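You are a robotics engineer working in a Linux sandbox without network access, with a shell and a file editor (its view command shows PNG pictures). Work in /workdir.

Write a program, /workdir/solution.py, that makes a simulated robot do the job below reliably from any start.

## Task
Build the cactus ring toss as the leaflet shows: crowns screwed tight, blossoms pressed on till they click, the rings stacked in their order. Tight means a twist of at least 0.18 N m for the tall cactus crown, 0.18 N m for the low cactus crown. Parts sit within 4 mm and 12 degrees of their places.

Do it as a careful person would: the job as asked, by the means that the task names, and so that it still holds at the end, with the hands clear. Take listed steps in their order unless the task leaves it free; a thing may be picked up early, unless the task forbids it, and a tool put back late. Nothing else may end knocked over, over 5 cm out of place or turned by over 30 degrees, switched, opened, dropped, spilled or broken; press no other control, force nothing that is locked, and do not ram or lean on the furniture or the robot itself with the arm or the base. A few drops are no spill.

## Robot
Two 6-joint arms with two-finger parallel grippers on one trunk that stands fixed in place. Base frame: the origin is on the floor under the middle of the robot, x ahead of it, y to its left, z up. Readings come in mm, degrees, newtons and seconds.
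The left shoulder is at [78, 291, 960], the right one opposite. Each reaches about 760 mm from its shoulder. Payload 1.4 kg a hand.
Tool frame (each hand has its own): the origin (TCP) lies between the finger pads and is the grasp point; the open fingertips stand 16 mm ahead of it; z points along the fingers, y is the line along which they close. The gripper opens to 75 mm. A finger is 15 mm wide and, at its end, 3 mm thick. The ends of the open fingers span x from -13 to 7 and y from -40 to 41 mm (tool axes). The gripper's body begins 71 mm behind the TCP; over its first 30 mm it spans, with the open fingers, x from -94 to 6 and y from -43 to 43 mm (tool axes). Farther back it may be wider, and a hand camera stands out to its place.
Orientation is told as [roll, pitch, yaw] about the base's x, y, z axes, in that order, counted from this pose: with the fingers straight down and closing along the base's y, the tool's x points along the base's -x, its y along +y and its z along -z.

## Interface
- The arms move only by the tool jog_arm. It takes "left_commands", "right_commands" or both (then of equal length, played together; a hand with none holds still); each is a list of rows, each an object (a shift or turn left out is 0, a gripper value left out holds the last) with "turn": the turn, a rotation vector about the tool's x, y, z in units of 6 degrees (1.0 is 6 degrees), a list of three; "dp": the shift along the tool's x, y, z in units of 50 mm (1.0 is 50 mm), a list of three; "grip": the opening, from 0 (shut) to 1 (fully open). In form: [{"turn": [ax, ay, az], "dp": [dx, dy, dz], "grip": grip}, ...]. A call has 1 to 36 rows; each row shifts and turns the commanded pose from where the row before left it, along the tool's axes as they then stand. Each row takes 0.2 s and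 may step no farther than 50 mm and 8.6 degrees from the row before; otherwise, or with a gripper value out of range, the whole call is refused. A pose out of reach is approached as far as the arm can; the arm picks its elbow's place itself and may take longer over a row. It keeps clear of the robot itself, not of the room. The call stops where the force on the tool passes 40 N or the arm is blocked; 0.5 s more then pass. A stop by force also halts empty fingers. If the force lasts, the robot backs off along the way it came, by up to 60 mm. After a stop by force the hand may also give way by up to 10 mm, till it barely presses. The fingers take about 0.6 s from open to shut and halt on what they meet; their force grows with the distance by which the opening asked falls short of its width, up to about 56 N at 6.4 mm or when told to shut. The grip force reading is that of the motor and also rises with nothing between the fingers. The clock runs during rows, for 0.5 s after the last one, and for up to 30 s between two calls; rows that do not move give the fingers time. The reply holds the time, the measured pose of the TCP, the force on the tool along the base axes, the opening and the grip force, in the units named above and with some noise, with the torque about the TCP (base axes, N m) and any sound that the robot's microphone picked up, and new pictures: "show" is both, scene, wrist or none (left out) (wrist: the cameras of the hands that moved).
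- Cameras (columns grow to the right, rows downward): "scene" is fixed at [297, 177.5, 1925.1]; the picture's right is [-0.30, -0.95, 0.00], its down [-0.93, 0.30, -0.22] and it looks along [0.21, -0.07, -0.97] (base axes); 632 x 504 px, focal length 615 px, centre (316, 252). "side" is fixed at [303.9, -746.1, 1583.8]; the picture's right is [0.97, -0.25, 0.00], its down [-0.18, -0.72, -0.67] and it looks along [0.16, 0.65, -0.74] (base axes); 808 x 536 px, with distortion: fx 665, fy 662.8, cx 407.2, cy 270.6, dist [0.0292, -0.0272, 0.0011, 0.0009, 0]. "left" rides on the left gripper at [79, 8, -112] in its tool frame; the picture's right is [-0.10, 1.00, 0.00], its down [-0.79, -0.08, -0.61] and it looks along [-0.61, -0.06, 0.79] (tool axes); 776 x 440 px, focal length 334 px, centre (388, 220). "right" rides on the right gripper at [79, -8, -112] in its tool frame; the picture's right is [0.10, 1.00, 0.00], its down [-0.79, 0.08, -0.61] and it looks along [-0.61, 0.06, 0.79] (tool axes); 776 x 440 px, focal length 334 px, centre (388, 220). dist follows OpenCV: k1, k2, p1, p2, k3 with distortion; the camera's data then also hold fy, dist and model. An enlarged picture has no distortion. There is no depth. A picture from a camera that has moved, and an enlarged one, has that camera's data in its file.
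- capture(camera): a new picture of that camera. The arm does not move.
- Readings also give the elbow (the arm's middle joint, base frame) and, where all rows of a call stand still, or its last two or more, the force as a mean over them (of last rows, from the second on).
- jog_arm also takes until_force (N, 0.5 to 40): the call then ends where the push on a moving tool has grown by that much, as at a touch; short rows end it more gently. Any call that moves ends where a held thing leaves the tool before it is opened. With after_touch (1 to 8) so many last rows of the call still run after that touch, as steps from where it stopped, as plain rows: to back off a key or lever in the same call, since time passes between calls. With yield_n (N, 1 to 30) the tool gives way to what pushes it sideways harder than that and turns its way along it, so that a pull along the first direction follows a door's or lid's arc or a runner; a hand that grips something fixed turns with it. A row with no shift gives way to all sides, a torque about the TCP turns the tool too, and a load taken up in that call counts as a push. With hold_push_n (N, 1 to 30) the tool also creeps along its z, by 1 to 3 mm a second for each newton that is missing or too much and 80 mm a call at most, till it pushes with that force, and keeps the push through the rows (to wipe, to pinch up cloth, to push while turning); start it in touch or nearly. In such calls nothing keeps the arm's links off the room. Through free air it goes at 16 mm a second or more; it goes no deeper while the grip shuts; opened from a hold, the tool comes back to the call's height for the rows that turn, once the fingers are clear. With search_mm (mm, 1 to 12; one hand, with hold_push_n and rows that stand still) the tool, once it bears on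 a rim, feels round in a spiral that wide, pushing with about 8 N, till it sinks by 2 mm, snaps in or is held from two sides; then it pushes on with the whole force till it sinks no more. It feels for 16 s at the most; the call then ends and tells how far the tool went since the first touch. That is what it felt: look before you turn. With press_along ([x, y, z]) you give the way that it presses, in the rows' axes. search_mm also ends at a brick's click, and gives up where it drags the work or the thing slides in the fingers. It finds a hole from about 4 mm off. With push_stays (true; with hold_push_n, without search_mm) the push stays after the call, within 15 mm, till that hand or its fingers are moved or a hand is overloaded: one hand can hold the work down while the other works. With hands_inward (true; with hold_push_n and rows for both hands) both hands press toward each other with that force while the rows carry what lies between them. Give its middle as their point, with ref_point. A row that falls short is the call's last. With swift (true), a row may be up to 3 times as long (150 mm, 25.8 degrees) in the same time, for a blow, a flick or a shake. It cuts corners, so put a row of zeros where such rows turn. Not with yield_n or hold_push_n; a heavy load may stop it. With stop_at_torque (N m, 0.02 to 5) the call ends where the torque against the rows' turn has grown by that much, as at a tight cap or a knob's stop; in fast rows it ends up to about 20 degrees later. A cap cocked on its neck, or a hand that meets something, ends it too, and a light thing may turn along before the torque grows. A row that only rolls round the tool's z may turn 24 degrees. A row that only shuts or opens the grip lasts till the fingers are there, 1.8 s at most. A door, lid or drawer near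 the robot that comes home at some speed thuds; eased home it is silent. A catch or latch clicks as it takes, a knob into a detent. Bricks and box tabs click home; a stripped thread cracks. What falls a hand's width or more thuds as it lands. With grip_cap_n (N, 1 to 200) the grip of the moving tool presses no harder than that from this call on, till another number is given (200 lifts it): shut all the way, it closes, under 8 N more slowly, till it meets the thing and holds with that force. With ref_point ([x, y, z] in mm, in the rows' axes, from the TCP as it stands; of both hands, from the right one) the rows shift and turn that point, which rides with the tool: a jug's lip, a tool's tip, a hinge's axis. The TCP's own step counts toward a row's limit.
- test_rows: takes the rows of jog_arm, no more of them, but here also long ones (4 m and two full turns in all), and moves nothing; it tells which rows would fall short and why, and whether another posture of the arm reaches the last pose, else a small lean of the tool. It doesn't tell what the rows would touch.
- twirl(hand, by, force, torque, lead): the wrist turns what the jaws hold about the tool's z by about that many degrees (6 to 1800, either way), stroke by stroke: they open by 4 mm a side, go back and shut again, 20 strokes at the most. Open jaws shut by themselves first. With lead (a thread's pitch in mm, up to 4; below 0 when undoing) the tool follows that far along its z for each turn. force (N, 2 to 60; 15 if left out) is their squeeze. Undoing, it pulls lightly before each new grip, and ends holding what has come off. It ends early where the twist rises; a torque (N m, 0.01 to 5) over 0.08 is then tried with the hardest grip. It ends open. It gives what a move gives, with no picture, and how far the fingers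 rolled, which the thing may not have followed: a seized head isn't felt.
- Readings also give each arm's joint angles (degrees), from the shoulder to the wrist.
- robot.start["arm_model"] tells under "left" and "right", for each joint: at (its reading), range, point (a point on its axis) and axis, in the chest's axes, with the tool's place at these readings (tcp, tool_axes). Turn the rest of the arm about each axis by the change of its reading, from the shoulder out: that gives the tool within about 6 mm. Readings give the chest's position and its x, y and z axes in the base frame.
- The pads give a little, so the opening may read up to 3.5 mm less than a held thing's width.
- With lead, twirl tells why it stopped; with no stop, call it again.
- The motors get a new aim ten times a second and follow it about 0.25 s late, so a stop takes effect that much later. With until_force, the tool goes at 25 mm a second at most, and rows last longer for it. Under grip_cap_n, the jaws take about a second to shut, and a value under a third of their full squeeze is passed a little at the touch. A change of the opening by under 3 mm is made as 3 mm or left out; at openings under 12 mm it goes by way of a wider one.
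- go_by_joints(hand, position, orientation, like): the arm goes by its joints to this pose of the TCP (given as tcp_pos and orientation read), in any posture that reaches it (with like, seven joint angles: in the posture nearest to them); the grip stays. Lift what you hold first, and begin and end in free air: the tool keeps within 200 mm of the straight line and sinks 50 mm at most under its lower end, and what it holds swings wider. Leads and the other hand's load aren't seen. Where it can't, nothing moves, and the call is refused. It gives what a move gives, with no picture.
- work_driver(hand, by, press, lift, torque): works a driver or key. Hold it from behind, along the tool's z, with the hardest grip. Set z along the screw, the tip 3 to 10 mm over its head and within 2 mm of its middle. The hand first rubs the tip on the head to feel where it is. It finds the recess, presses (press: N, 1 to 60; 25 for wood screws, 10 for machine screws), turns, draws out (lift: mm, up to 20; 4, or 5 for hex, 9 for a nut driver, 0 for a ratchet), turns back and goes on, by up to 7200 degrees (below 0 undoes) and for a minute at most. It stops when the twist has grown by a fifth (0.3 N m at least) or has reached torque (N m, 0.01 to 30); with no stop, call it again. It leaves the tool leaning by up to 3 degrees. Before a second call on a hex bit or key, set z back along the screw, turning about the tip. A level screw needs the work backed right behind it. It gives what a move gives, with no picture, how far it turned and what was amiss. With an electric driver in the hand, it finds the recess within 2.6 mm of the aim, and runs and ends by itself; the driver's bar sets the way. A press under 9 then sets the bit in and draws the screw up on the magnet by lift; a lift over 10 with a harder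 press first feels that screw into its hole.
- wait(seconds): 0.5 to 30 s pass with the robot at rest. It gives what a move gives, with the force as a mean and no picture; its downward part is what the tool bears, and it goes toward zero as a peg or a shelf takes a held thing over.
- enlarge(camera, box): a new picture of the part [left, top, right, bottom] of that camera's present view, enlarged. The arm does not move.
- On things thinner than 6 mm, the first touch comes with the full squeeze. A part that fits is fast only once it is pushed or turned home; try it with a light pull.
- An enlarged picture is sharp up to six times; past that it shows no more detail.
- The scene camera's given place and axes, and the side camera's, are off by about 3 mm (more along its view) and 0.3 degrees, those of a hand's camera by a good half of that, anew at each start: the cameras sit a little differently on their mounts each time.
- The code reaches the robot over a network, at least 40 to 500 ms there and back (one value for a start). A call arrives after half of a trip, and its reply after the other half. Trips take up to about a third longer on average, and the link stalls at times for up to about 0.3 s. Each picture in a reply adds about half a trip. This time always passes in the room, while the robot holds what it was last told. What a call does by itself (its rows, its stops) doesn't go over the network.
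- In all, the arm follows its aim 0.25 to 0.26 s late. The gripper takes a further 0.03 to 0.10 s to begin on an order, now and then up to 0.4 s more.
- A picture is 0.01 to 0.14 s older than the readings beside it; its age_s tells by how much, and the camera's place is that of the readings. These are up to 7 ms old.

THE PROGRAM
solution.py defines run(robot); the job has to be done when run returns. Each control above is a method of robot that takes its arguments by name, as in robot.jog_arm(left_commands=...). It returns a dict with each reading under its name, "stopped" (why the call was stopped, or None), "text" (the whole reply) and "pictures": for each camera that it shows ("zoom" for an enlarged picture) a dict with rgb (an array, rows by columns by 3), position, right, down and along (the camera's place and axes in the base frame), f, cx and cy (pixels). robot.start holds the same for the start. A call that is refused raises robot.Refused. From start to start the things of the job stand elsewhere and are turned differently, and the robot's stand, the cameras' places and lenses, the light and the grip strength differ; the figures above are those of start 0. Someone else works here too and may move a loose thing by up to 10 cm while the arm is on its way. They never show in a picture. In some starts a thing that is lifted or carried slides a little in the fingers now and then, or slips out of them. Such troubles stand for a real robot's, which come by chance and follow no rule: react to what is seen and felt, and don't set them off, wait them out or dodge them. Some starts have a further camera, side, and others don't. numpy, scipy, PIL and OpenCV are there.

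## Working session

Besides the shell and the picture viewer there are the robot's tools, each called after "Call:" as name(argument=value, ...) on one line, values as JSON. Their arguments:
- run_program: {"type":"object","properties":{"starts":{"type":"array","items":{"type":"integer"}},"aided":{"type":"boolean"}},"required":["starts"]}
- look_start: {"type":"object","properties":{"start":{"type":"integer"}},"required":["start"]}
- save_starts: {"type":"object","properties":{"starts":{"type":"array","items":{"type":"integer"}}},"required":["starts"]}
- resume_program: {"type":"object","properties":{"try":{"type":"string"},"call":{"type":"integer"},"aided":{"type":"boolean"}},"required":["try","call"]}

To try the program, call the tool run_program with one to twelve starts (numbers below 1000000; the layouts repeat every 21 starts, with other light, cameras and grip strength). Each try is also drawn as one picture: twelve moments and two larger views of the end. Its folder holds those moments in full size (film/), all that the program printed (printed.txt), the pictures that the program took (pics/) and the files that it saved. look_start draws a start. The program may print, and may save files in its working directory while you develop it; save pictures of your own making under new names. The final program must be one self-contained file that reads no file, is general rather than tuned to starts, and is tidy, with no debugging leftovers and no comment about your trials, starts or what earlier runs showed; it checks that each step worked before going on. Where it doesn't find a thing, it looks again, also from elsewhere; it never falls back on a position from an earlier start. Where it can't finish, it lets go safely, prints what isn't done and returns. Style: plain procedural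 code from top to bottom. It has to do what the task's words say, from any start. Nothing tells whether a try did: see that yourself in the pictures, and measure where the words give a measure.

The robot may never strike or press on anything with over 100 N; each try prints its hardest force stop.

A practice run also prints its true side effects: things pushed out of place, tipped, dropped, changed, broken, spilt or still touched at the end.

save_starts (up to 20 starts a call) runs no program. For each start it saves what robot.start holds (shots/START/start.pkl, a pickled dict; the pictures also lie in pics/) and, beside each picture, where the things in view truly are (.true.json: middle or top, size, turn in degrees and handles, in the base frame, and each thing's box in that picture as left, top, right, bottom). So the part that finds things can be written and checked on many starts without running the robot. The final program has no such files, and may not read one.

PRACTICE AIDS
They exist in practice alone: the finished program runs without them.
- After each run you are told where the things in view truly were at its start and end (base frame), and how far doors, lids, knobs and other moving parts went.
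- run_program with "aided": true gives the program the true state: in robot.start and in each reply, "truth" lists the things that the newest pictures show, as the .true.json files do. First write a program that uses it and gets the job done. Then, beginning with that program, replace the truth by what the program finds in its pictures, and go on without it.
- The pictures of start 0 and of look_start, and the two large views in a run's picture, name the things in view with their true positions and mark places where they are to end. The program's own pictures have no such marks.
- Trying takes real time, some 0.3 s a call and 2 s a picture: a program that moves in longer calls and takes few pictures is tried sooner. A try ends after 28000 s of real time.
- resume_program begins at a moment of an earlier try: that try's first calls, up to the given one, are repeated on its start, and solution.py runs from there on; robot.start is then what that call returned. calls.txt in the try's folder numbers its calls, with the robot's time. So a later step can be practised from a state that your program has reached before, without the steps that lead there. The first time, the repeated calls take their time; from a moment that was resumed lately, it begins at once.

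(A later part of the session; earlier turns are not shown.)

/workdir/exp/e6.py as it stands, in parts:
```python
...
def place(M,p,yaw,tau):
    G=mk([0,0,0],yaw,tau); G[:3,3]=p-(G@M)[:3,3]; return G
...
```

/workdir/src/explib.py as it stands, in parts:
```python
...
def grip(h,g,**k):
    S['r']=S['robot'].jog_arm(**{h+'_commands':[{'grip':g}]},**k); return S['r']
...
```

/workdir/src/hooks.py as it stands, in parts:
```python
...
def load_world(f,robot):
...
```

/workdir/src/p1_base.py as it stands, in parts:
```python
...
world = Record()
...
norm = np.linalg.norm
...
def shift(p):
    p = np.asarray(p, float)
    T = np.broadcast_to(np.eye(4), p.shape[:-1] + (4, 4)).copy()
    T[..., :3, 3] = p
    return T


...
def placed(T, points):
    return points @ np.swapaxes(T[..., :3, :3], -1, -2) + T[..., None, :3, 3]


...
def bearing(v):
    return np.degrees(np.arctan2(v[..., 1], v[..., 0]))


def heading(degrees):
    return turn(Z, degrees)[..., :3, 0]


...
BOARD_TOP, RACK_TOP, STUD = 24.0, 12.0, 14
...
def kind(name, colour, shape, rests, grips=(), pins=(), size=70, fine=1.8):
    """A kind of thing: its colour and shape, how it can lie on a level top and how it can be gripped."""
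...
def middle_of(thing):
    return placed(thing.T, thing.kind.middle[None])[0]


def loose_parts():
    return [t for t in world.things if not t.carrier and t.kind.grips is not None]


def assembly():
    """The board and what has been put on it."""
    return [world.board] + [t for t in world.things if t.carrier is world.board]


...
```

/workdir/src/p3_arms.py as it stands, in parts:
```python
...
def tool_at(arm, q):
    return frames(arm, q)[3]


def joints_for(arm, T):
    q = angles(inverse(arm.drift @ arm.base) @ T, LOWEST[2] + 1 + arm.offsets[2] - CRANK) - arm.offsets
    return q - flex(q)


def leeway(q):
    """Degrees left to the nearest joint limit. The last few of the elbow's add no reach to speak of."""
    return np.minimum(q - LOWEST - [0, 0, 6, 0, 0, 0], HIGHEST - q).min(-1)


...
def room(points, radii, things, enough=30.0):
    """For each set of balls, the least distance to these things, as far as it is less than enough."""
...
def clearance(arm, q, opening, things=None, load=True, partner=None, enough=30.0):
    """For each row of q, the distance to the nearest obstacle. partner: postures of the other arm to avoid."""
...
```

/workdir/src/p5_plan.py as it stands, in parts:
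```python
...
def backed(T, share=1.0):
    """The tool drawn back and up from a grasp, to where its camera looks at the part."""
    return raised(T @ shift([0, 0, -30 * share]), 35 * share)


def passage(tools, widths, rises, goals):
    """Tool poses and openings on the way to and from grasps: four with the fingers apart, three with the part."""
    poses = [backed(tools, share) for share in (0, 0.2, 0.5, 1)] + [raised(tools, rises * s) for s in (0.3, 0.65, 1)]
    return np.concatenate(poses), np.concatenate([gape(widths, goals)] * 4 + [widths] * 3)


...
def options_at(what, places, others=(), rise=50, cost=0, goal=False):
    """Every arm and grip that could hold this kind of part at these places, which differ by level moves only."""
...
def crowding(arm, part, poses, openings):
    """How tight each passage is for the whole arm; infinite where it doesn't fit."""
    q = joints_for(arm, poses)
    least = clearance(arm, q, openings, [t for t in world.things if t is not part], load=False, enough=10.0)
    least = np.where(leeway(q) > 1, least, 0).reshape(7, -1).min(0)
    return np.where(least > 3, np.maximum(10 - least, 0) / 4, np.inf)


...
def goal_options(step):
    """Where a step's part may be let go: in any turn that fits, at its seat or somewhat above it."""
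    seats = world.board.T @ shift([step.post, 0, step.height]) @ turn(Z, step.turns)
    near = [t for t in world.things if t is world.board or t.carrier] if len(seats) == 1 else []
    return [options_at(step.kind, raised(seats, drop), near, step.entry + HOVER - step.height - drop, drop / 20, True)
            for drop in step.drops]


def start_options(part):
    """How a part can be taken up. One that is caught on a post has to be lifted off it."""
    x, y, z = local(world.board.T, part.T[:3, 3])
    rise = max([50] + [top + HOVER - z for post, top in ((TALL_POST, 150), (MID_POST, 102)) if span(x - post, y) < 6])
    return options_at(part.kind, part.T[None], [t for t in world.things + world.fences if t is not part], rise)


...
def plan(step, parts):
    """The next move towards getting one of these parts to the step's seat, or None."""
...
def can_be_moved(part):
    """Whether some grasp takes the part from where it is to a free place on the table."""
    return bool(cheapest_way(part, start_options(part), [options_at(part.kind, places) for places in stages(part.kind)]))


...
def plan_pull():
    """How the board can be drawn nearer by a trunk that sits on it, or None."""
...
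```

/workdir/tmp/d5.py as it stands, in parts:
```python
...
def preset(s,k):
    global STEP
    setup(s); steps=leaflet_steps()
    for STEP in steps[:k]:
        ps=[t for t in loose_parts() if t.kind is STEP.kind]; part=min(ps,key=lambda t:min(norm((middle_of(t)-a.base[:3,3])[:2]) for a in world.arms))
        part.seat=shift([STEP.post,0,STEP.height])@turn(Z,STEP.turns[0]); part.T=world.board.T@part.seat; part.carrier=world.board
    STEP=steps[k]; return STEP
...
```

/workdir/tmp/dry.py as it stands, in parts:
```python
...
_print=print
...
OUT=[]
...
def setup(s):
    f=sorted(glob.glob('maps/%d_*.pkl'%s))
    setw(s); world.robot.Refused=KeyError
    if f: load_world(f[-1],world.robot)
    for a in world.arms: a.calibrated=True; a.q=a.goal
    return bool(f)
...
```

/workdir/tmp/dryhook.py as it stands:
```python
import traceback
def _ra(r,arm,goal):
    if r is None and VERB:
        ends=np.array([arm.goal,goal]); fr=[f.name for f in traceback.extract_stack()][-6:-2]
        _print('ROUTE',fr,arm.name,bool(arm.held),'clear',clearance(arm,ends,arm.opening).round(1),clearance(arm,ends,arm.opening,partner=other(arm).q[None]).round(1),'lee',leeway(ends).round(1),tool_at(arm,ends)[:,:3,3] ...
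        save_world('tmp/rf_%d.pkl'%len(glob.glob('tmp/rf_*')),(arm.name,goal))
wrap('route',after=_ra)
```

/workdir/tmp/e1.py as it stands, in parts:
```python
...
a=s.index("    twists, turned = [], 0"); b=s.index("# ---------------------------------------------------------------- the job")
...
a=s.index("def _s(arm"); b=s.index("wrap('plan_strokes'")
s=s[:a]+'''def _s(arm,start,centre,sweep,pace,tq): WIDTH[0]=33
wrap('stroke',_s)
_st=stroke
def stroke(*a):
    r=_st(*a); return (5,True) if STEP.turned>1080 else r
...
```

```bash
cd /workdir && cat src/p2_vision.py
```

```text
# ---------------------------------------------------------------- pictures

HUES = ((WOOD, 245, 300, 0.19), (GREEN, 185, 231, 0.45), (LIME, 231, 258, 0.5), (YELLOW, 258, 277, 0.56),
        (YELLOW, 258, 284, 0.85), (ORANGE, 292, 325, 0.55), (ORANGE, 284, 325, 0.85), (RED, 340, 375, 0.55),
        (PINK, 18, 55, 0.25), (BLUE, 115, 170, 0.45))


def square(size):
    return np.ones((size, size), np.uint8)


def sample(image, xy, how=cv2.INTER_LINEAR):
    xy = xy.astype(np.float32)
    return cv2.remap(image, xy[..., 0], xy[..., 1], how)


def filled(mask):
    contours = cv2.findContours(mask.astype(np.uint8), cv2.RETR_EXTERNAL, cv2.CHAIN_APPROX_SIMPLE)[0]
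    return cv2.drawContours(np.zeros(mask.shape, np.uint8), contours, -1, 1, -1) > 0


def colour_labels(rgb, camera):
    """Name each pixel's colour, judged against the table's own tint in this camera."""
    logs = np.log(cv2.GaussianBlur(rgb, (0, 0), 0.8).astype(np.float32) + 4)
    u, v, light = logs[..., 0] - logs[..., 1], logs[..., 2] - logs[..., 1], logs[..., 1]
    vivid = ((u < -0.4) & ((v < -0.15) | (v > 0.3)) | (u > 0.9)) & (light > 3.2)
    vivid = cv2.morphologyEx(vivid.astype(np.uint8), cv2.MORPH_OPEN, square(5))
    top = cv2.dilate(vivid, square(31)) > cv2.dilate(vivid, square(13))
    top &= (u > 0.06) & (u < 0.36) & (np.abs(v) < 0.18) & (light > 4)
    tints = world.tints.setdefault(camera, [])
    if top.sum() > 1500:
        tints.append([np.median(u[top]), np.median(v[top])])
    u0, v0 = np.median(tints, axis=0) if tints else (0.2, 0.0)
    u, v = u - u0, v - v0
    strength, hue = np.hypot(u, v), np.degrees(np.arctan2(v, u))
    labels = np.where((strength < 0.16) & (u > -0.105) & (light > 3.5), TABLE, OTHER).astype(np.uint8)
    table = (labels == TABLE).astype(np.float32)
    level = (cv2.blur(table * light, (61, 61)) + 0.05) / (cv2.blur(table, (61, 61)) + 0.01)
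    labels[(u <= -0.105) & (u > -0.42) & (np.abs(v) < 0.2) & (light > level - 0.12)] = WHITE
    for colour, low, high, least in HUES:
        labels[((hue - low) % 360 < high - low) & (strength > least) & (light > 2.6)] = colour
    if camera == 'scene':
        # From afar the yellow blossom is as pale as wood, but it is small and bright.
        count, patches, boxes, _ = cv2.connectedComponentsWithStats(np.isin(labels, (WOOD, YELLOW)).astype(np.uint8))
        bright = (np.abs(hue + 89) < 8) & (strength > 0.36) & (light > level - 0.15)
        small = (np.bincount(patches[bright], minlength=count) > 0.25 * boxes[:, 4]) & (boxes[:, 2:4].max(1) < 80)
        labels[small[patches]] = YELLOW
    labels[filled(labels == GREEN) & (labels == OTHER)] = GREEN
    for petals in (PINK, YELLOW):
        labels[filled(labels == petals)] = petals
    return labels


def camera_pose(picture):
    T = shift(picture['position'])
    T[:3, :3] = Rotation.from_matrix(np.column_stack([picture[k] for k in ('right', 'down', 'along')])).as_matrix()
    return T


def new_view(picture, camera, eye):
    labels = colour_labels(picture['rgb'], camera)
    return Record(camera=camera, eye=eye, rgb=picture['rgb'], labels=labels, outlines={}, f=picture['f'],
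                  centre=np.array([picture['cx'], picture['cy']]) - 0.5)


def pixels(view, points):
    p = local(view.eye.T, points)
    return np.clip(view.centre + view.f * p[..., :2] / np.maximum(p[..., 2:], 1), -9999, 9999)


def in_picture(view, point, border=0.0):
    return (np.abs(pixels(view, point[None])[0] / view.rgb.shape[1::-1] - 0.5) < 0.5 - border).all()


def rays(view, xy):
    return unit(np.column_stack([(xy - view.centre) / view.f, np.ones(len(xy))])) @ view.eye.T[:3, :3].T


def at_height(view, xy, z):
    origin, d = view.eye.T[:3, 3], rays(view, xy)
    return origin + d * (z - origin[2]) / np.minimum(d[:, 2:], -1e-3)


def seen_labels(view, points):
    """The colours seen at these points; OTHER where the picture doesn't tell."""
    xy = pixels(view, points).reshape(-1, points.shape[-2], 2)
    return sample(view.labels, xy, cv2.INTER_NEAREST).reshape(points.shape[:-1])


def paint(mask, view, centres, radii):
    depths = local(view.eye.T, centres)[:, 2]
    for xy, radius, depth in zip(pixels(view, centres), np.broadcast_to(radii, depths.shape), depths):
        if depth > 1.5 * radius:
            cv2.circle(mask, (int(xy[0]), int(xy[1])), int(radius * view.f / depth + 1), 1, -1)


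def outline(view, colour):
    """Edge points of a colour to a fraction of a pixel, their outward normals and the colour outside."""
    if colour not in view.outlines:
        mask = cv2.morphologyEx((view.labels == colour).astype(np.uint8), cv2.MORPH_OPEN, square(3))
        contours = [c[::2, 0] for c in cv2.findContours(mask, cv2.RETR_LIST, cv2.CHAIN_APPROX_NONE)[0] if len(c) > 14]
        xy = np.vstack(contours + [np.zeros((0, 2), int)])[:30000]
        xy = xy[((xy > 4) & (xy < np.array(mask.shape[::-1]) - 5)).all(1)]
        if len(xy) == 0:
            view.outlines[colour] = xy, xy, np.zeros(0, int)
            return view.outlines[colour]
        soft = cv2.GaussianBlur(mask.astype(np.float32), (0, 0), 1.6)
        x, y = xy.T
        normals = unit(np.column_stack([soft[y, x - 1] - soft[y, x + 1], soft[y - 1, x] - soft[y + 1, x]]))
        across = xy[:, None] + normals[:, None] * np.arange(-2.5, 3.6, 0.5)[:, None]
        tones = sample(view.rgb.astype(np.float32), across)
        tones -= 0.8 * tones.mean(2, keepdims=True)
        inner, outer = tones[:, :2].mean(1, keepdims=True), tones[:, -2:].mean(1, keepdims=True)
        share = ((tones - outer) * (inner - outer)).sum(2) / (((inner - outer) ** 2).sum(2) + 1e-6)
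        edge = 0.5 * np.clip(share, 0, 1).sum(1) - 2.75
        beyond = sample(view.labels, across[:, -1:], cv2.INTER_NEAREST)[:, 0]
        view.outlines[colour] = xy + normals * edge[:, None], normals, beyond
    return view.outlines[colour]


# ---------------------------------------------------------------- fitting models to outlines

def graze(thing, origin, directions):
    """By how much each ray misses the thing (below 0: cuts into it), and where it comes nearest."""
    what = thing.kind
    start, d = local(thing.T, origin), directions @ thing.T[:3, :3]
    along = d @ (what.middle - start)
    offsets = np.linspace(-what.radius, what.radius, 40 if what.colour == WOOD else 14)
    for _ in range(4):
        tried = along[:, None] + offsets
        distance = what.shape(*(start[i] + tried * d[:, i:i + 1] for i in range(3)))
        best = np.arange(len(d)), distance.argmin(1)
        along, offsets = tried[best], np.linspace(-1, 1, 7) * (offsets[1] - offsets[0])
    return distance[best], start + along[:, None] * d


def covered(view, things, directions, beyond, points):
    """Which of these outline points are where a part of another colour stands before them."""
    origin, hidden = view.eye.T[:3, 3], np.zeros(len(points), bool)
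    for thing in (t for t in things if t.kind.colour != WOOD):
        index = np.flatnonzero(beyond == thing.kind.colour)
        if len(index):
            miss, nearest = graze(thing, origin, directions[index])
            lead = ((points[index] - placed(thing.T, nearest)) * directions[index]).sum(1)
            hidden[index] |= (miss < 4) & (lead > 0)
    return hidden


def matches(view, things, gate):
    """For each thing, the outline points that lie nearer to it than to any other of its colour."""
    origin, found = view.eye.T[:3, 3], []
    for colour in {t.kind.colour for t in things}:
        xy, normals, beyond = outline(view, colour)
        d, least, tried = rays(view, xy), np.full(len(xy), np.inf), []
        keep = np.zeros(len(xy), bool)
        near = {}
        for thing in (t for t in things if t.kind.colour == colour):
            to = middle_of(thing) - origin
            near[thing] = np.flatnonzero((d @ to > 20) & (to @ to - (d @ to) ** 2 < (thing.kind.radius + gate) ** 2))
            keep[near[thing][::1 + len(near[thing]) // (400 if colour == WOOD else 110)]] = True
        for thing, index in near.items():
            index = index[keep[index]]
            if len(index) > 4:
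                miss, points = graze(thing, origin, d[index])
                least[index] = np.minimum(least[index], miss)
                tried.append((thing, index, miss, points))
        for thing, index, miss, points in tried:
            own = (miss <= least[index]) & (miss < gate)
            if thing.play is ON_POST or thing.play is MOUNTED:
                # The post cuts a notch into the outline of a part that sits on it.
                off_axis = unit(np.cross(d[index], thing.T[:3, 2])) @ (origin - thing.T[:3, 3])
                own &= (np.abs(off_axis) > 10) | (miss > -0.7) | (beyond[index] != WOOD)
            index, miss, points = index[own], miss[own], points[own]
            own = ~covered(view, things, d[index], beyond[index], placed(thing.T, points))
            index, miss, points = index[own], miss[own], points[own]
            if len(index) > 4:
                out = slope(thing.kind.shape, points) @ thing.T[:3, :3].T
                out = unit(out - d[index] * (out * d[index]).sum(1, keepdims=True))
                points = placed(thing.T, points)
                found.append(Record(thing=thing, miss=miss, points=points, out=out, beyond=beyond[index],
                                    facing=((out @ view.eye.T[:3, :2]) * normals[index]).sum(1) > 0.5,
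                                    pixel=norm(points - origin, axis=1) / view.f))
    return found


def fit(views, things, scales=(6, 4, 2.5, 1.5, 1, 0.6, 0.5), eyes=True, focus=None):
    """Move the things, and the cameras too, till the models agree with the outlines, above all near the focus."""
    nodes = list(things) + (list({id(v.eye): v.eye for v in views}.values()) if eyes else [])
    slots = {node: np.arange(6 * i, 6 * i + 6) for i, node in enumerate(nodes)}
    for scale in scales:
        ties = np.eye(6 * len(nodes))
        for thing in (t for t in things if t.carrier):
            thing.expected = thing.carrier.T @ thing.seat
            if thing.carrier in slots:
                lever = np.radians(np.cross(np.eye(3), thing.T[:3, 3] - thing.carrier.T[:3, 3])).T
                ties[np.ix_(slots[thing], slots[thing.carrier])] = -np.eye(6) - np.pad(lever, ((0, 3), (3, 0)))
        springs = ties.T * np.concatenate([node.play ** -2.0 for node in nodes])
        H, pull = springs @ ties, springs @ np.concatenate([gap(node.T, node.expected) for node in nodes])
        for view in views:
            for m in matches(view, things, 3 * scale + 3):
                # An edge against the dark may be that of a shadow, on the table or on the thing itself.
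                shady = (m.beyond == OTHER) & ((m.points[:, 2] < world.table + 5) | (m.miss < -0.3 * m.pixel - 0.2))
                weight = np.where(shady, 0.15, 1) * m.facing
                weight /= (1 + m.miss ** 2 / (scale ** 2 + m.pixel ** 2)) ** 2
                if focus is not None:
                    weight /= 1 + (norm(m.points - focus, axis=1) / 60) ** 2
                weight /= (0.04 + 0.25 * m.pixel ** 2 + 0.1 * scale ** 2) * (1 + weight.sum() / 25)
                movers = [(m.thing, -1)] + [(view.eye, 1)] * eyes
                J = np.hstack([sign * np.hstack([m.out, np.radians(np.cross(m.points - node.T[:3, 3], m.out))])
                               for node, sign in movers])
                if m.thing.kind.round:
                    J[:, 3:6] -= np.outer(J[:, 3:6] @ m.thing.T[:3, 2], m.thing.T[:3, 2])
                # The outline as a whole may come out a little fat or thin.
                swell, firmness = J.T @ weight, weight.sum() + 1 / (0.04 + 0.25 * m.pixel.mean() ** 2)
                slot = np.concatenate([slots[node] for node, _ in movers])
                H[np.ix_(slot, slot)] += J.T @ (J * weight[:, None]) - np.outer(swell, swell) / firmness
                pull[slot] += J.T @ (weight * m.miss) - swell * (weight @ m.miss) / firmness
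        steps = -np.linalg.solve(H, pull)
        for node, slot in slots.items():
            node.T, node.firmness = nudged(node.T, steps[slot]), H[np.ix_(slot, slot)]
    for thing in things:
        thing.expected = nudged(thing.expected, gap(thing.T, thing.expected) * (thing.play > 5))


def spill(view, thing, rivals):
    """The share of the thing's rim past which its colour goes on, with no rival to account for it."""
    origin, middle = view.eye.T[:3, 3], middle_of(thing)
    grid = np.linspace(-1, 1, 24) * (thing.kind.radius + 10)
    points = middle + np.column_stack(combinations(grid, grid)) @ np.linalg.svd((middle - origin)[None])[2][1:]
    d = unit(points - origin)
    miss = graze(thing, origin, d)[0] - 1.5 - 1.5 * norm(middle - origin) / view.f
    rim = (miss > 0) & (miss < thing.kind.radius / 5)
    d = d[rim & (seen_labels(view, points) == thing.kind.colour)]
    for rival in rivals:
        d = d[graze(rival, origin, d)[0] > 3] if len(d) else d
    return len(d) / (rim.sum() + 1)


def cover(view, thing):
    """The shares of the thing's place in the picture that show its colour, and that show bare ground."""
    labels = seen_labels(view, placed(thing.T, thing.kind.probes))
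    own = labels == thing.kind.colour
    return own.mean(), np.mean(~own & ((labels == TABLE) | (labels == WOOD)))


def sharpness(view, thing):
    return 1 / (0.5 + norm(middle_of(thing) - view.eye.T[:3, 3]) / view.f)


def best_views(views, thing):
    """The four views that show the thing best, each from another place."""
    ranked = sorted(views, key=lambda v: sum(cover(v, thing)) ** 3 * sharpness(v, thing))
    last = {v.eye: v for v in ranked}
    return [v for v in ranked[::-1] if last[v.eye] is v][:4]


def agreement(views, thing, glimpse=0.15):
    """How well the pictures bear the thing out (0 to 1), and how much of it they show (in whole views)."""
    colour = thing.kind.colour
    ground = (TABLE,) if colour == WOOD else (TABLE, WOOD)
    rivals = [t for t in world.things if t.kind.colour == colour and t is not thing]
    total = shown = weights = 0.0
    for view in views:
        own, bare = cover(view, thing)
        if own + bare < glimpse:
            continue
        close = 0.0
        for m in matches(view, rivals + [thing], 8):
            if m.thing is thing:
                hit = m.facing / (1 + (m.miss ** 2 / (1 + 2 * m.pixel ** 2)) ** 2)
                stray = np.isin(m.beyond, ground) | (colour == WOOD) & (m.beyond == OTHER) & (m.miss < -3)
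                close = hit.sum() / (np.maximum(hit, stray).sum() + 1)
        weight = (own + bare) ** 2 * sharpness(view, thing)
        if thing.kind.name.endswith('crown'):
            pin = placed(thing.T, np.array([[0, 0, thing.kind.height + 3]]))
            close *= 1 - 0.15 * (seen_labels(view, pin)[0] == TABLE)
        total += weight * close * own / (own + bare) * (1 - spill(view, thing, rivals))
        weights += weight
        shown += own + bare
    return total / (weights + 1e-9), shown


# ---------------------------------------------------------------- finding things

PART_COLOURS = (GREEN, LIME, YELLOW, ORANGE, RED, PINK, BLUE, WHITE)
ANY_WAY = shift(np.zeros((500, 3)))
ANY_WAY[:, :3, :3] = Rotation.random(500, 1).as_matrix()


def ground_under(point):
    for thing in world.things:
        if thing.kind.colour == WOOD and thing.kind.shape(*local(thing.T, point)[:2], 6.0) < 0:
            return world.table + (BOARD_TOP if thing is world.board else RACK_TOP)
    return world.table


def explained(view, colour):
    mask = np.zeros(view.labels.shape, np.uint8)
    for thing in world.things:
        if thing.kind.colour == colour:
            paint(mask, view, placed(thing.T, thing.kind.skin[::7]), 4 + thing.kind.radius / 25)
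    return mask


def guesses(view, seed, what, poses, count):
    """Slide the kind's silhouette over the picture near the seed, in each pose; the best fits first."""
    cells, cell = 80, max(2.4, what.radius / 22)
    origin = view.eye.T[:3, 3]
    axes = np.linalg.svd((seed - origin)[None])[2][1:]
    window = seed + (np.moveaxis(np.indices((cells, cells)), 0, -1) - cells // 2) * cell @ axes
    labels = seen_labels(view, window)
    own = labels == what.colour
    fresh = own & (sample(explained(view, what.colour), pixels(view, window), cv2.INTER_NEAREST) == 0)
    bare = ~own & ((labels == TABLE) | (labels == WOOD))
    spectra = np.fft.rfft2(np.array([fresh + 0.3 * (own & ~fresh) - 1.0 * bare, fresh], np.float32))
    slide = np.fft.fftfreq(cells, 1 / cells)
    allowed = np.hypot(*np.meshgrid(slide, slide)) * cell < min(what.radius + 5, 130)
    found = []
    for T in poses:
        points = (what.skin - what.middle) @ T[:3, :3].T
        body = np.zeros((cells, cells), np.uint8)
        body[tuple(np.round(points @ axes.T / cell).astype(int).T + cells // 2)] = 1
        rim = cv2.dilate(body, square(5)) - body
        both = np.fft.rfft2(np.array([body, rim], np.float32)).conj()
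        scores = np.fft.irfft2(spectra[0] * both[0] - spectra[1] * both[1]) * allowed / body.sum()
        i, j = np.unravel_index(scores.argmax(), scores.shape)
        towards = seed + np.array([slide[i], slide[j]]) * cell @ axes - origin
        z = (world.table if what.colour == WOOD else ground_under(origin + towards)) - points[:, 2].min()
        middle = origin + towards * (z - origin[2]) / min(towards[2], -1)
        found.append((scores[i, j], shift(middle - placed(T, what.middle[None])[0]) @ T))
    best = []
    for score, T in sorted(found, key=lambda f: -f[0]):
        if len(best) < count and all(norm(gap(T, U)[3:]) > 25 for _, U in best):
            best.append((score, T))
    return best


def merit(thing):
    """A small model can hide inside a big thing's outline, so size counts too."""
    return thing.score + thing.kind.radius / 300


def identify(views, view, seed, kinds):
    """The thing of these kinds that best explains the blob at the seed, judged in all the views."""
    def tried(what, T, play):
        thing = new_thing(what, T, play)
        fit(views, [thing], (4, 2.5, 1.5, 1, 0.6), eyes=False)
        thing.score, thing.shown = agreement(views, thing)
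        thing.score -= 0.04 * (play is LEANING)
        return thing

    starts = []
    for what in kinds:
        for rest in what.rests:
            level = rest[2, 2] ** 2 > 0.999 and what.name not in ('board', 'rack', 'cactus arm')
            poses = turn(Z, np.arange(0, 360, 360 if level else 10)) @ rest
            starts += [(score + what.radius / 300, what, T) for score, T in guesses(view, seed, what, poses, 4)]
    starts.sort(key=lambda s: -s[0])
    starts = [s for s in starts[:12] if s[0] > max(0.15, starts[0][0] - 0.25)]
    if not starts:
        return None
    views = best_views(views, new_thing(*starts[0][1:], RESTING))
    found = [tried(what, T, LEVEL if what.colour == WOOD else RESTING) for _, what, T in starts]
    best, limb = max(found, key=merit), KINDS['cactus arm']
    if best.score < 0.88 and best.kind.colour != WOOD:
        found += [tried(t.kind, t.T, LEANING) for t in sorted(found, key=merit)[-3:]]
        if limb in kinds and max(t.score for t in found) < 0.85:
            found += [tried(limb, T, LEANING) for _, T in guesses(view, seed, limb, ANY_WAY, 12)]
    return max(found, key=merit)


def on_table(point):
    """Whether a part could be there: before the robot, within reason, and not on the leaflet."""
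    inside = 120 < point[0] < 950 and abs(point[1]) < 750
    return inside and all(fence.kind.solid(*local(fence.T, point)) > 0 for fence in world.fences)


def blobs(view, colour):
    """Points on the table where the view shows this colour and the map has nothing to account for it."""
    mask = ((view.labels == colour) & (explained(view, colour) == 0)).astype(np.uint8)
    mask = cv2.morphologyEx(mask, cv2.MORPH_CLOSE, square(3))
    depth = cv2.distanceTransform(mask, cv2.DIST_L2, 3)
    least, most = (14, 80) if colour == WOOD else (6, 32) if colour in (GREEN, LIME) else (2.5, 17)
    _, patches, boxes, _ = cv2.connectedComponentsWithStats(mask)
    seeds = []
    for _ in range(60):
        _, width, _, xy = cv2.minMaxLoc(depth)
        if width < 1.3 or len(seeds) > 11:
            break
        point = at_height(view, np.array([xy], float), world.table + 12)[0]
        scale = view.f / norm(point - view.eye.T[:3, 3])
        patch = patches[xy[1], xy[0]]
        if colour == WHITE and not 30 < boxes[patch, 2:4].max() / scale < 130:
            depth[patches == patch] = 0
            continue
        cv2.circle(depth, xy, int(max(2 * width, (100 if colour == WOOD else 30) * scale, 8)), 0, -1)
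        around = point + heading(np.arange(0, 360, 10)) * (110 if colour == WOOD else 50)
        whole = colour == WOOD or view is world.overview or np.mean([in_picture(view, p) for p in around]) > 0.85
        if least < width / scale < most and scale > 0.35 and whole and on_table(point):
            if np.mean(seen_labels(view, around) == TABLE) > 0.2 or ground_under(point) > world.table:
                seeds.append(point)
    return seeds


def lacking(colour, sure):
    """The kinds of this colour of which the map holds too few for sure."""
    found = [t.kind for t in world.things if t.score > sure or t.carrier]
    return [k for k in KINDS.values() if k.colour == colour and found.count(k) < NUMBERS.get(k.name, 1)]


def discover(views, colours=PART_COLOURS):
    """Add to the map what the views show and it lacks."""
    for colour in colours:
        for view in views:
            for seed in blobs(view, colour):
                kinds = lacking(colour, 0.9 if colour == GREEN else 0.7)
                near = [t for t in world.things if t.kind.colour == colour]
                if kinds and all(graze(t, view.eye.T[:3, 3], rays(view, pixels(view, seed[None])))[0] > 2 for t in near):
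                    thing = identify(views, view, seed, kinds)
                    if thing and thing.score > (0.4 if colour == GREEN else 0.55) and thing.shown > 0.45:
                        admit(thing)


def admit(thing):
    """Put a thing on the map, unless a better one fills its room or is the only one of its kind."""
    def clash(other):
        same = other.kind is thing.kind and thing.kind.colour != GREEN
        return same or np.mean(other.kind.shape(*local(other.T, placed(thing.T, thing.kind.probes)).T) < -2) > 0.15

    rivals = [t for t in world.things if clash(t)]
    if all(not t.carrier and merit(t) < merit(thing) for t in rivals):
        world.things = [t for t in world.things if t not in rivals] + [thing]
        if thing.kind.name == 'board':
            world.board = thing
```

```bash
cd /workdir; cat tmp/dA.txt; ps aux | grep dry | head -3
```

```text
0 * 691  0:r54/54 1:l50/48 2:l54>r14>r49/48 3:D65,735(105@120)D60,695(105@180)l30>r54>r58/72 4:r48/48v12 5:D65,757(105@-165)D60,652(75@-165)l30>r54>r42/54 6:l24/66[r60,75] 7:r15/90[r90,45] 8:r53/54 9:l48/48 10:l50/48 11:r6>l48/48v9 12:l47/48v9 13:r30>l48/48v9 14:r48>l48/48v9 | sim 1883s cpu 63s
agent     7942  0.0  0.0   4320  2632 ?        S    19:38   0:00 grep dry
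```

```bash
cd /workdir && cat > tmp/dh.py <<'E'
import faulthandler,sys,threading,time
src=open('tmp/dry.py').read()
def mon():
    while True:
        time.sleep(20); sys.stderr.write(''.join(OUT)+'\n'); import traceback
        fr=sys._current_frames()[threading.main_thread().ident]; sys.stderr.write(' > '.join(f.name for f in traceback.extract_stack(fr))+'\n')
threading.Thread(target=mon,daemon=True).start()
exec(src)
E
(timeout 130 python tmp/dh.py -v 4 > tmp/dA.txt 2>&1 & timeout 130 python tmp/dh.py -v 5 > tmp/dB.txt 2>&1; wait); cat tmp/dA.txt tmp/dB.txt | cut -c1-400
```

```text
 0:l49/48v12 1:l50/48 2:l18>l18/72 3:l1/90 4:l49/48 5:D65,739(105@165)D55,638(105@-150)l11>
<module> > <module> > carry_out > advance > plan > options_at > strain > joints_for > angles
 0:l49/48v12 1:l50/48 2:l18>l18/72 3:l1/90 4:l49/48 5:D65,739(105@165)D55,638(105@-150)l11>l54>l51/54 6:l1/90[l60,80] 7:r30>l30/60[l90,45] 8:l47/48 9:l47/48 10:r55/54 11:D65,695(105@-165)
<module> > <module> > carry_out > advance > make_way > <genexpr> > can_be_moved > options_at
 0:l49/48v12 1:l50/48 2:l18>l18/72 3:l1/90 4:l49/48 5:D65,739(105@165)D55,638(105@-150)l11>l54>l51/54 6:l1/90[l60,80] 7:r30>l30/60[l90,45] 8:l47/48 9:l47/48 10:r55/54 11:D65,695(105@-165)D55,591(50@-165)D50,542(30@0)
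<module> > <module> > carry_out > advance > make_way > plan_pull > clearance > local
 0:l49/48v12 1:l50/48 2:l18>l18/72 3:l1/90 4:l49/48 5:D65,739(105@165)D55,638(105@-150)l11>l54>l51/54 6:l1/90[l60,80] 7:r30>l30/60[l90,45] 8:l47/48 9:l47/48 10:r55/54 11:D65,695(105@-165)D55,591(50@-165)D50,542(30@0)D45,572(30@180)D50,542(30@0)
<module> > <module> > carry_out > advance > make_way > plan_pull > clearance > local
 0:l49/48v12 1:l50/48 2:l18>l18/72 3:l1/90 4:l49/48 5:D65,739(105@165)D55,638(105@-150)l11>l54>l51/54 6:l1/90[l60,80] 7:r30>l30/60[l90,45] 8:l47/48 9:l47/48 10:r55/54 11:D65,695(105@-165)D55,591(50@-165)D50,542(30@0)D45,572(30@180)D50,542(30@0)D45,572(30@180)D50,542(30@0)
<module> > <module> > carry_out > advance > make_way > plan_pull > clearance > room
 0:l49/48v12 1:l50/48 2:l18>l18/72 3:l1/90 4:l49/48 5:D65,739(105@165)D55,638(105@-150)l11>l54>l51/54 6:l1/90[l60,80] 7:r30>l30/60[l90,45] 8:l47/48 9:l47/48 10:r55/54 11:D65,695(105@-165)D55,591(50@-165)D50,542(30@0)D45,572(30@180)D50,542(30@0)D45,572(30@180)D50,542(30@0)D45,572(30@180)D50,542(30@0)
<module> > <module> > carry_out > advance > make_way > plan_pull > clearance > local
 0:l55/54 1:r43/42 2:l7/84 3:l42/66 4:r49/48 5:D60,739(105@105)D65,696(105@105)D60,666(105@180)l31>
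<module> > <module> > carry_out > advance > survey > park > travel > g > route > clearance
 0:l55/54 1:r43/42 2:l7/84 3:l42/66 4:r49/48 5:D60,739(105@105)D65,696(105@105)D60,666(105@180)l31>l18/72 6:r18>l30/60[l48,70] 7:r25/66[l90,45] 8:l48/48 9:r42/42 10:r51/48 11:r48/48v9 12:r35/36v9
<module> > <module> > carry_out > advance > put_on > travel > rows_along > rows_to > norm
5 * 617  0:l55/54 1:r43/42 2:l7/84 3:l42/66 4:r49/48 5:D60,739(105@105)D65,696(105@105)D60,666(105@180)l31>l18/72 6:r18>l30/60[l48,70] 7:r25/66[l90,45] 8:l48/48 9:r42/42 10:r51/48 11:r48/48v9 12:r35/36v9 13:r42/42v9 14:r35/36v9 | sim 1564s cpu 41s
```

```bash
cd /workdir && cat tmp/top.py tmp/d6.py tmp/d5.py | head -70; python tmp/top.py 4 0 8
```

```text
# top view of maps
exec(open('tmp/dry.py').read().split("if __name__=='__main__':\n  for s in [")[0])
COL={GREEN:(0,160,0),WOOD:(90,160,200),LIME:(0,220,150)}
def top(x0=170,y0=620,w=310,h=330,k=.5):
    im=np.full((h,w,3),255,np.uint8); px=lambda p:np.stack([(y0-p[...,1])*k,h-(p[...,0]-x0)*k],-1).astype(int)
    for t in sorted(world.things,key=lambda t:t.kind.colour!=WOOD):
        P=placed(t.T,t.kind.skin); P=P[np.argsort(P[:,2])]
        for p,z in zip(px(P),P[:,2]): cv2.circle(im,tuple(map(int,p)),2 if t.kind.colour==WOOD else 1,tuple(int(c*min(1.4,.5+(z-world.table)/50)) for c in COL.get(t.kind.colour,(200,0,200))),-1)
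    for f in world.fences: cv2.polylines(im,[px(placed(f.T,np.array([[110,-f.kind.half[1],0],[-4,-f.kind.half[1],0],[-4,f.kind.half[1],0],[110,f.kind.half[1],0]])))],False,(0,0,0))
    for a in world.arms: cv2.circle(im,tuple(map(int,px(a.base[:3,3]))),int(745*k),(0,0,255),1)
    return im
if __name__=='__main__':
    ims=[]
    for s in map(int,sys.argv[1:]):
        setup(s); im=top(); cv2.putText(im,str(s),(4,20),0,.7,(0,0,0),2); ims.append(im)
    ims+=[0*ims[0]]*(-len(ims)%4); cv2.imwrite('tmp/a.png',np.vstack([np.hstack(ims[i:i+4]) for i in range(0,len(ims),4)]))
exec(open('tmp/d5.py').read().split("if __name__=='__main__':\n  for s in (")[0])
def upto(s,k):
    global STEP
    setup(s); steps=leaflet_steps()
    for STEP in steps[:k]:
        carry_out(STEP)
        if not STEP.done:
            for a in world.arms: a.held=a.escape=None
            if not STEP.part:
                part=[t for t in loose_parts() if t.kind is STEP.kind][0]; part.seat=shift([STEP.post,0,STEP.height])@turn(Z,STEP.turns[0]); part.T=world.board.T@part.seat; part.carrier=world.board
    STEP=steps[k]; return STEP
if __name__=='__main__':
  for s in (15,14,3,10):
    st=upto(s,5); g=goal_options(st); K=st.kind
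    parts=[t for t in loose_parts() if t.kind is K]; so=start_options(parts[0])
    res=[options_at(K,p) for p in stages(K)]; top=[options_at(K,leaning(r.places),cost=.5) for r in res]
    _print(s,len(parts),middle_of(parts[0]),parts[0].T[2,:3],len(so.cost),[len(set(r.grip)) for r in top],[[len(set(a.grip)&set(b.grip)) for b in res+top+g] for a in [so]+res+top])
    w=plan(st,parts); _print(w and w.cost)
exec(open('tmp/dry.py').read().split("if __name__=='__main__':\n  for s in [")[0])
np.set_printoptions(precision=1,suppress=True,linewidth=200)
def preset(s,k):
    global STEP
    setup(s); steps=leaflet_steps()
    for STEP in steps[:k]:
        ps=[t for t in loose_parts() if t.kind is STEP.kind]; part=min(ps,key=lambda t:min(norm((middle_of(t)-a.base[:3,3])[:2]) for a in world.arms))
        part.seat=shift([STEP.post,0,STEP.height])@turn(Z,STEP.turns[0]); part.T=world.board.T@part.seat; part.carrier=world.board
    STEP=steps[k]; return STEP
if __name__=='__main__':
  for s in (3,14,15,10):
    st=preset(s,5); g=goal_options(st); K=st.kind
    parts=[t for t in loose_parts() if t.kind is K]; so=start_options(parts[0])
    G=g[0]; P=G.places[G.place]; cr=[]
    for h,arm in enumerate(world.arms):
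        m=np.flatnonzero(G.hand==h)
        if len(m): cr.append(crowding(arm,parts[0],*passage(P[m]@K.grips[G.grip[m]],K.widths[G.grip[m]],G.rises[G.place[m]],True)))
    cr=np.concatenate(cr) if cr else np.zeros(0)
    _print(s,'goal',len(G.cost),'roomy',(cr<np.inf).sum(),'start',len(so.cost),middle_of(parts[0]),'board yaw',bearing(world.board.T[:3,0]))
    ok=G.grip[cr<np.inf] if len(cr) else []
    res=[options_at(K,p) for p in stages(K)]
    _print('  stage grips',[len(set(r.grip)) for r in res],'common',[len(set(r.grip)&set(ok)) for r in res])
    for i in list(ok)[:8]: _print('   ',i,K.grips[i][:3,3],tyt(K.grips[i]),K.widths[i])
```

View /workdir/tmp/a.png

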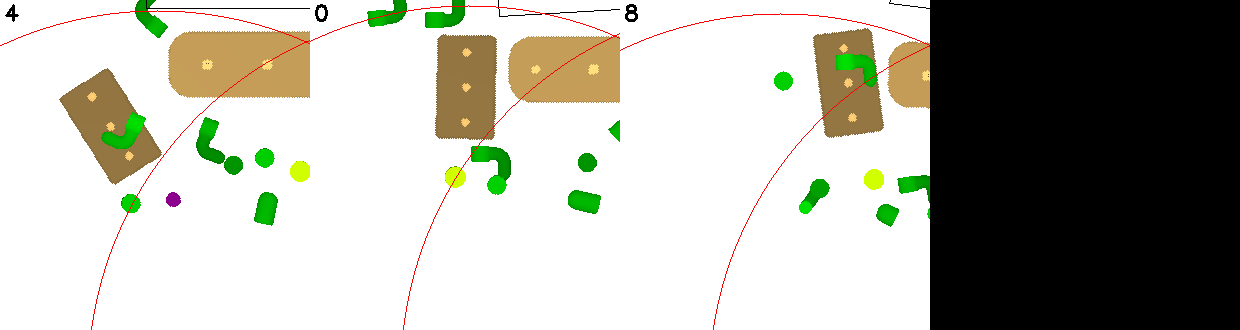

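```bash
cd /workdir && cat > tmp/d7.py <<'E'
exec(open('tmp/d5.py').read().split("if __name__=='__main__':\n  for s in (")[0])
for s in (4,8,0):
  for k in (11,12,14):
    st=preset(s,k); K=st.kind; g=goal_options(st)
    part=[t for t in loose_parts() if t.kind is K][0]; so=start_options(part)
    out=[]
    for G in g:
        P=G.places[G.place]; cr=[]
        for h,arm in enumerate(world.arms):
            m=np.flatnonzero(G.hand==h)
            if len(m): c=crowding(arm,part,*passage(P[m]@K.grips[G.grip[m]],K.widths[G.grip[m]],G.rises[G.place[m]],True)); cr.append((arm.name,len(c),(c<np.inf).sum()))
        out.append(cr)
    _print(s,k,world.board.T[:3,3],bearing(world.board.T[:3,0]),middle_of(part),len(so.cost),out,bool(plan(st,[part])),can_be_moved(part))
  t0=time.time(); w=plan_pull(); _print('pull',w and (w.arm.name,w.move,tyt(w.part.T@w.grip)),time.time()-t0)
E
timeout 300 python tmp/d7.py
```

```text
4 11 [700.8  99.5 724.4] -89.84790029961573 [ 759.4 -220.8  729.4] 0 [[('left', 48, np.int64(0)), ('right', 216, np.int64(192))], [('left', 108, np.int64(20)), ('right', 336, np.int64(292))], [('left', 120, np.int64(48)), ('right', 360, np.int64(336))]] False False
4 12 [700.8  99.5 724.4] -89.84790029961573 [469.4 -89.6 729.1] 240 [[('left', 120, np.int64(24)), ('right', 360, np.int64(312))], [('left', 120, np.int64(48)), ('right', 360, np.int64(336))], [('left', 240, np.int64(96)), ('right', 504, np.int64(480))]] False True
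4 14 [700.8  99.5 724.4] -89.84790029961573 [ 600.9 -187.1  729.1] 73 [[('left', 240, np.int64(96)), ('right', 504, np.int64(480))], [('left', 360, np.int64(144)), ('right', 648, np.int64(624))], [('left', 384, np.int64(144)), ('right', 648, np.int64(624))]] False True
pull None 7.109129905700684
8 11 [ 678. -100.  720.] -91.0000071294873 [ 737.  -512.   725.5] 0 [[('right', 816, np.int64(360))], [('right', 1008, np.int64(528))], [('right', 1008, np.int64(624))]] False False
8 12 [ 678. -100.  720.] -91.0000071294873 [ 668.  -405.   725.5] 22 [[('right', 1008, np.int64(576))], [('right', 1008, np.int64(648))], [('right', 1200, np.int64(768))]] True True
8 14 [ 678. -100.  720.] -91.0000071294873 [ 512.  -458.   725.5] 173 [[('right', 1200, np.int64(816))], [('right', 1392, np.int64(1032))], [('right', 1392, np.int64(1056))]] True True
pull None 6.517897605895996
0 11 [690.9  38.5 720.3] 89.94543136409926 [ 573.7 -291.5  725. ] 165 [[('left', 720, np.int64(288))], [('left', 912, np.int64(480))], [('left', 912, np.int64(552))]] True True
0 12 [690.9  38.5 720.3] 89.94543136409926 [467.9 -95.1 725. ] 252 [[('left', 912, np.int64(528))], [('left', 912, np.int64(576))], [('left', 1104, np.int64(696))]] True True
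0 14 [690.9  38.5 720.3] 89.94543136409926 [ 728.6 -389.1  725.2] 10 [[('left', 1104, np.int64(720))], [('left', 1320, np.int64(912))], [('left', 1296, np.int64(984))]] True True
pull None 6.764789581298828
```

```bash
cd /workdir && cat > tmp/d7.py <<'E'
exec(open('tmp/d5.py').read().split("if __name__=='__main__':\n  for s in (")[0])
for s in (4,8,0):
  for k in (2,11):
    st=preset(s,k)
    others = [t for t in world.things if t not in assembly()]
    rim = placed(world.board.T, world.board.kind.skin[world.board.kind.skin[:, 2] < BOARD_TOP])
    _print(s,k,'rim room',room(rim[None], np.zeros(len(rim)), others),[room(rim + np.multiply.outer([0.5, 1], heading(d)*40)[:, None], np.zeros(len(rim)), others).min().round() for d in (180,160,200,140,220)])
    for trunk in [t for t in assembly() if t.kind.name == 'long trunk']:
        o=options_at(trunk.kind, trunk.T[None], rise=0); res=[]
        for i in np.argsort(o.cost)[:150]:
            arm, grip = world.arms[o.hand[i]], trunk.kind.grips[o.grip[i]]
            poses = np.array([backed(trunk.T @ grip, share) for share in (0, 0.4, 1)]); here=joints_for(arm,poses)
            res.append((min(clearance(arm, here, 47.0, [t for t in world.things if t is not trunk]).min(),leeway(here).min()+3),arm.name,tyt(trunk.T@grip),grip[2,3].round()))
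        _print('  trunk',trunk.T[:3,3],len(o.cost),sorted(res)[-3:])
  st=preset(s,12); part=[t for t in loose_parts() if t.kind is st.kind][0]; so=start_options(part)
  tl=lambda P,g:sorted(set(np.round(np.degrees(np.arccos(-(P@st.kind.grips[g])[:,2,2]))).astype(int).tolist()))
  _print(' start tilts',tl(part.T,so.grip),'goal',[tl(G.places[0],G.grip) for G in goal_options(st)])
E
timeout 300 python tmp/d7.py
```

```text
4 2 rim room [26.6] [np.float64(-3.0), np.float64(-3.0), np.float64(-3.0), np.float64(-2.0), np.float64(-3.0)]
  trunk [700.6 205.  748.5] 41 [(np.float64(11.363468691337687), 'left', 'y15 t54 s0', np.float64(39.0)), (np.float64(12.026944765833974), 'left', 'y-15 t60 s0', np.float64(39.0)), (np.float64(12.248170760924541), 'left', 'y-15 t66 s0', np.float64(38.0))]
  trunk [700.9  84.5 748.4] 27 [(np.float64(12.727680007055135), 'left', 'y-15 t60 s0', np.float64(39.0)), (np.float64(12.793523169295387), 'left', 'y15 t60 s0', np.float64(39.0)), (np.float64(13.052503029043649), 'left', 'y-15 t48 s0', np.float64(31.0))]
4 11 rim room [30.] [np.float64(30.0), np.float64(30.0), np.float64(30.0), np.float64(30.0), np.float64(30.0)]
  trunk [700.6 205.  748.5] 41 [(np.float64(-10.778673398201853), 'left', 'y15 t66 s0', np.float64(31.0)), (np.float64(-9.63625079504106), 'left', 'y-15 t66 s0', np.float64(38.0)), (np.float64(-5.6930372712652435), 'left', 'y15 t66 s0', np.float64(38.0))]
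  trunk [700.9  84.5 748.4] 27 [(np.float64(-5.289596387938682), 'left', 'y-15 t66 s0', np.float64(38.0)), (np.float64(-5.24774689638164), 'left', 'y-15 t60 s0', np.float64(23.0)), (np.float64(-3.4449941121955305), 'left', 'y-15 t66 s0', np.float64(31.0))]
 start tilts [0, 6, 12, 18, 24, 30, 36, 42, 48] goal [[54, 60, 66], [54, 60, 66], [54, 60, 66, 72]]
8 2 rim room [26.7] [np.float64(-1.0), np.float64(7.0), np.float64(-2.0), np.float64(-3.0), np.float64(4.0)]
  trunk [ 677.7 -115.   744. ] 39 [(np.float64(13.054847558734274), 'right', 'y14 t48 s0', np.float64(31.0)), (np.float64(13.08681833452755), 'right', 'y-16 t48 s0', np.float64(31.0)), (np.float64(13.127715323379814), 'right', 'y14 t42 s0', np.float64(32.0))]
  trunk [679.8   5.5 744. ] 34 [(np.float64(12.238549428998358), 'right', 'y14 t66 s0', np.float64(38.0)), (np.float64(12.240223603894282), 'left', 'y-16 t66 s0', np.float64(38.0)), (np.float64(12.2444867051384), 'left', 'y14 t66 s0', np.float64(38.0))]
8 11 rim room [26.7] [np.float64(-1.0), np.float64(7.0), np.float64(-2.0), np.float64(-3.0), np.float64(4.0)]
  trunk [ 677.7 -115.   744. ] 39 [(np.float64(-5.298493121481513), 'right', 'y-16 t66 s0', np.float64(38.0)), (np.float64(-5.2560392488680385), 'right', 'y-16 t60 s0', np.float64(23.0)), (np.float64(-3.434346400196624), 'right', 'y-16 t66 s0', np.float64(31.0))]
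  trunk [679.8   5.5 744. ] 34 [(np.float64(-9.642148879103441), 'left', 'y-16 t66 s0', np.float64(38.0)), (np.float64(-5.697806541707283), 'left', 'y14 t66 s0', np.float64(38.0)), (np.float64(-5.68413776408476), 'right', 'y14 t66 s0', np.float64(38.0))]
 start tilts [30, 36, 42, 48] goal [[36, 42, 48, 54, 60, 66], [36, 42, 48, 54, 60, 66], [36, 42, 48, 54, 60, 66, 72]]
0 2 rim room [30.] [np.float64(1.0), np.float64(3.0), np.float64(3.0), np.float64(8.0), np.float64(9.0)]
  trunk [690.9  53.5 744.3] 40 [(np.float64(12.393755344188655), 'left', 'y-15 t66 s-0', np.float64(38.0)), (np.float64(12.743289967591156), 'left', 'y-15 t60 s-0', np.float64(39.0)), (np.float64(13.050561716518835), 'left', 'y-15 t48 s-0', np.float64(31.0))]
  trunk [690.8 -67.  744.3] 46 [(np.float64(12.023399845064503), 'right', 'y15 t60 s0', np.float64(39.0)), (np.float64(12.070640192717832), 'right', 'y-15 t60 s-0', np.float64(39.0)), (np.float64(12.24092120987111), 'right', 'y15 t66 s0', np.float64(38.0))]
0 11 rim room [30.] [np.float64(30.0), np.float64(20.0), np.float64(30.0), np.float64(8.0), np.float64(30.0)]
  trunk [690.9  53.5 744.3] 40 [(np.float64(-5.2590136419531355), 'right', 'y15 t60 s0', np.float64(23.0)), (np.float64(-3.452307688541529), 'right', 'y15 t66 s0', np.float64(31.0)), (np.float64(-3.4355147784134115), 'left', 'y15 t66 s0', np.float64(31.0))]
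  trunk [690.8 -67.  744.3] 46 [(np.float64(-5.697173978438034), 'right', 'y-15 t66 s-0', np.float64(38.0)), (np.float64(-5.684635046921715), 'left', 'y-15 t66 s-0', np.float64(38.0)), (np.float64(-0.5158782170258434), 'right', 'y75 t66 s0', np.float64(38.0))]
 start tilts [1, 5, 6, 7, 11, 12, 13, 17, 18, 19, 23, 24, 25, 29, 30, 31, 35, 36, 37, 41, 42, 43, 47, 48, 49, 53] goal [[36, 42, 48, 54, 60, 66], [36, 42, 48, 54, 60, 66], [36, 42, 48, 54, 60, 66, 72]]
```

```bash
cd /workdir && cat tmp/rep.py; ls tmp/rf_*; tail -n 3 runs/024*10*/log.txt 2>/dev/null | cut -c1-200; ls runs | tail -8; cat > tmp/d8.py <<'E'
exec(open('tmp/d5.py').read().split("if __name__=='__main__':\n  for s in (")[0])
setup(11); nm,goal=load_world(sorted(glob.glob('tmp/rf_*'),key=os.path.getmtime)[-1],world.robot); arm=[a for a in world.arms if a.name==nm][0]
_print(goal,arm.opening,world.back,[(t.kind.name,middle_of(t)) for t in world.things if norm(middle_of(t)-[700,350,730])<200])
T=tool_at(arm,goal)
for up,back in [(50,0),(110,0),(20,45),(35,70),(110,80),(35,150),(110,170),(0,50),(5,130)]:
    q=joints_for(arm,(shift(-heading(goal[0])*back+[0,0,up])@T)[None]); _print(up,back,leeway(q),clearance(arm,q,arm.opening),clearance(arm,np.linspace(goal,q[0],6),arm.opening))
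E
python tmp/d8.py
```

```text
def edit(f,*pairs):
    s=open('/workdir/src/'+f).read()
    for a,b in zip(pairs[::2],pairs[1::2]):
        assert s.count(a)==1,(s.count(a),a); s=s.replace(a,b)
    open('/workdir/src/'+f,'w').write(s)
def swap(f,name,new):
    import re
    s=open('/workdir/src/'+f).read(); a=s.index('def '+name+'('); m=re.search(r'\n\n\n',s[a:]); b=a+m.start()+1 if m else len(s)
    open('/workdir/src/'+f,'w').write(s[:a]+new.lstrip('\n')+s[b:])
tmp/rf_0.pkl
tmp/rf_1.pkl
tmp/rf_2.pkl
[1086 t2291 c245]    on post blue ring [ 1.2  0.4  0.6 -0.3 -0.3  0. ] 0.99
[1089 t2307 c246]  survey 1 things 17 board (array([522.5,  18.7]), np.float64(-89.6)) []
[1089 t2307 c246] END 0 1 2 3! 4 5 6 7 8 9 10 11 12 13 14
022_start3
023_start10
024_start10
024_start23
024_start28
024_start3
024_start33
024_start35
[ -2.1  67.5  47.3  28.6 -27.7 -32.7] 42.00000000000001 [602.  68.] [('cactus arm', array([688.5, 317. , 733.8]))]
50 0 [16.1] [-79.1] [ 14.8  15.1  -3.9 -32.2 -58.7 -79.1]
110 0 [-5.2] [-210.2] [  14.8  -11.8  -76.8 -102.4 -145.2 -210.2]
20 45 [46.4] [7.1] [14.8  9.9  5.6  2.8  3.1  7.1]
35 70 [55.9] [13.9] [14.8  8.   3.4  5.4 14.4 13.9]
110 80 [51.2] [-139.7] [  14.8   -1.8  -27.6  -94.3 -155.7 -139.7]
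35 150 [60.3] [30.] [14.8  3.9  7.3 29.8 30.  30. ]
110 170 [60.3] [30.] [  14.8    6.5  -59.8 -121.7   -2.1   30. ]
0 50 [49.8] [8.5] [14.8  9.6  5.   2.4  3.3  8.5]
5 130 [60.3] [30.] [14.8  4.8  3.7 19.2 30.  30. ]
```

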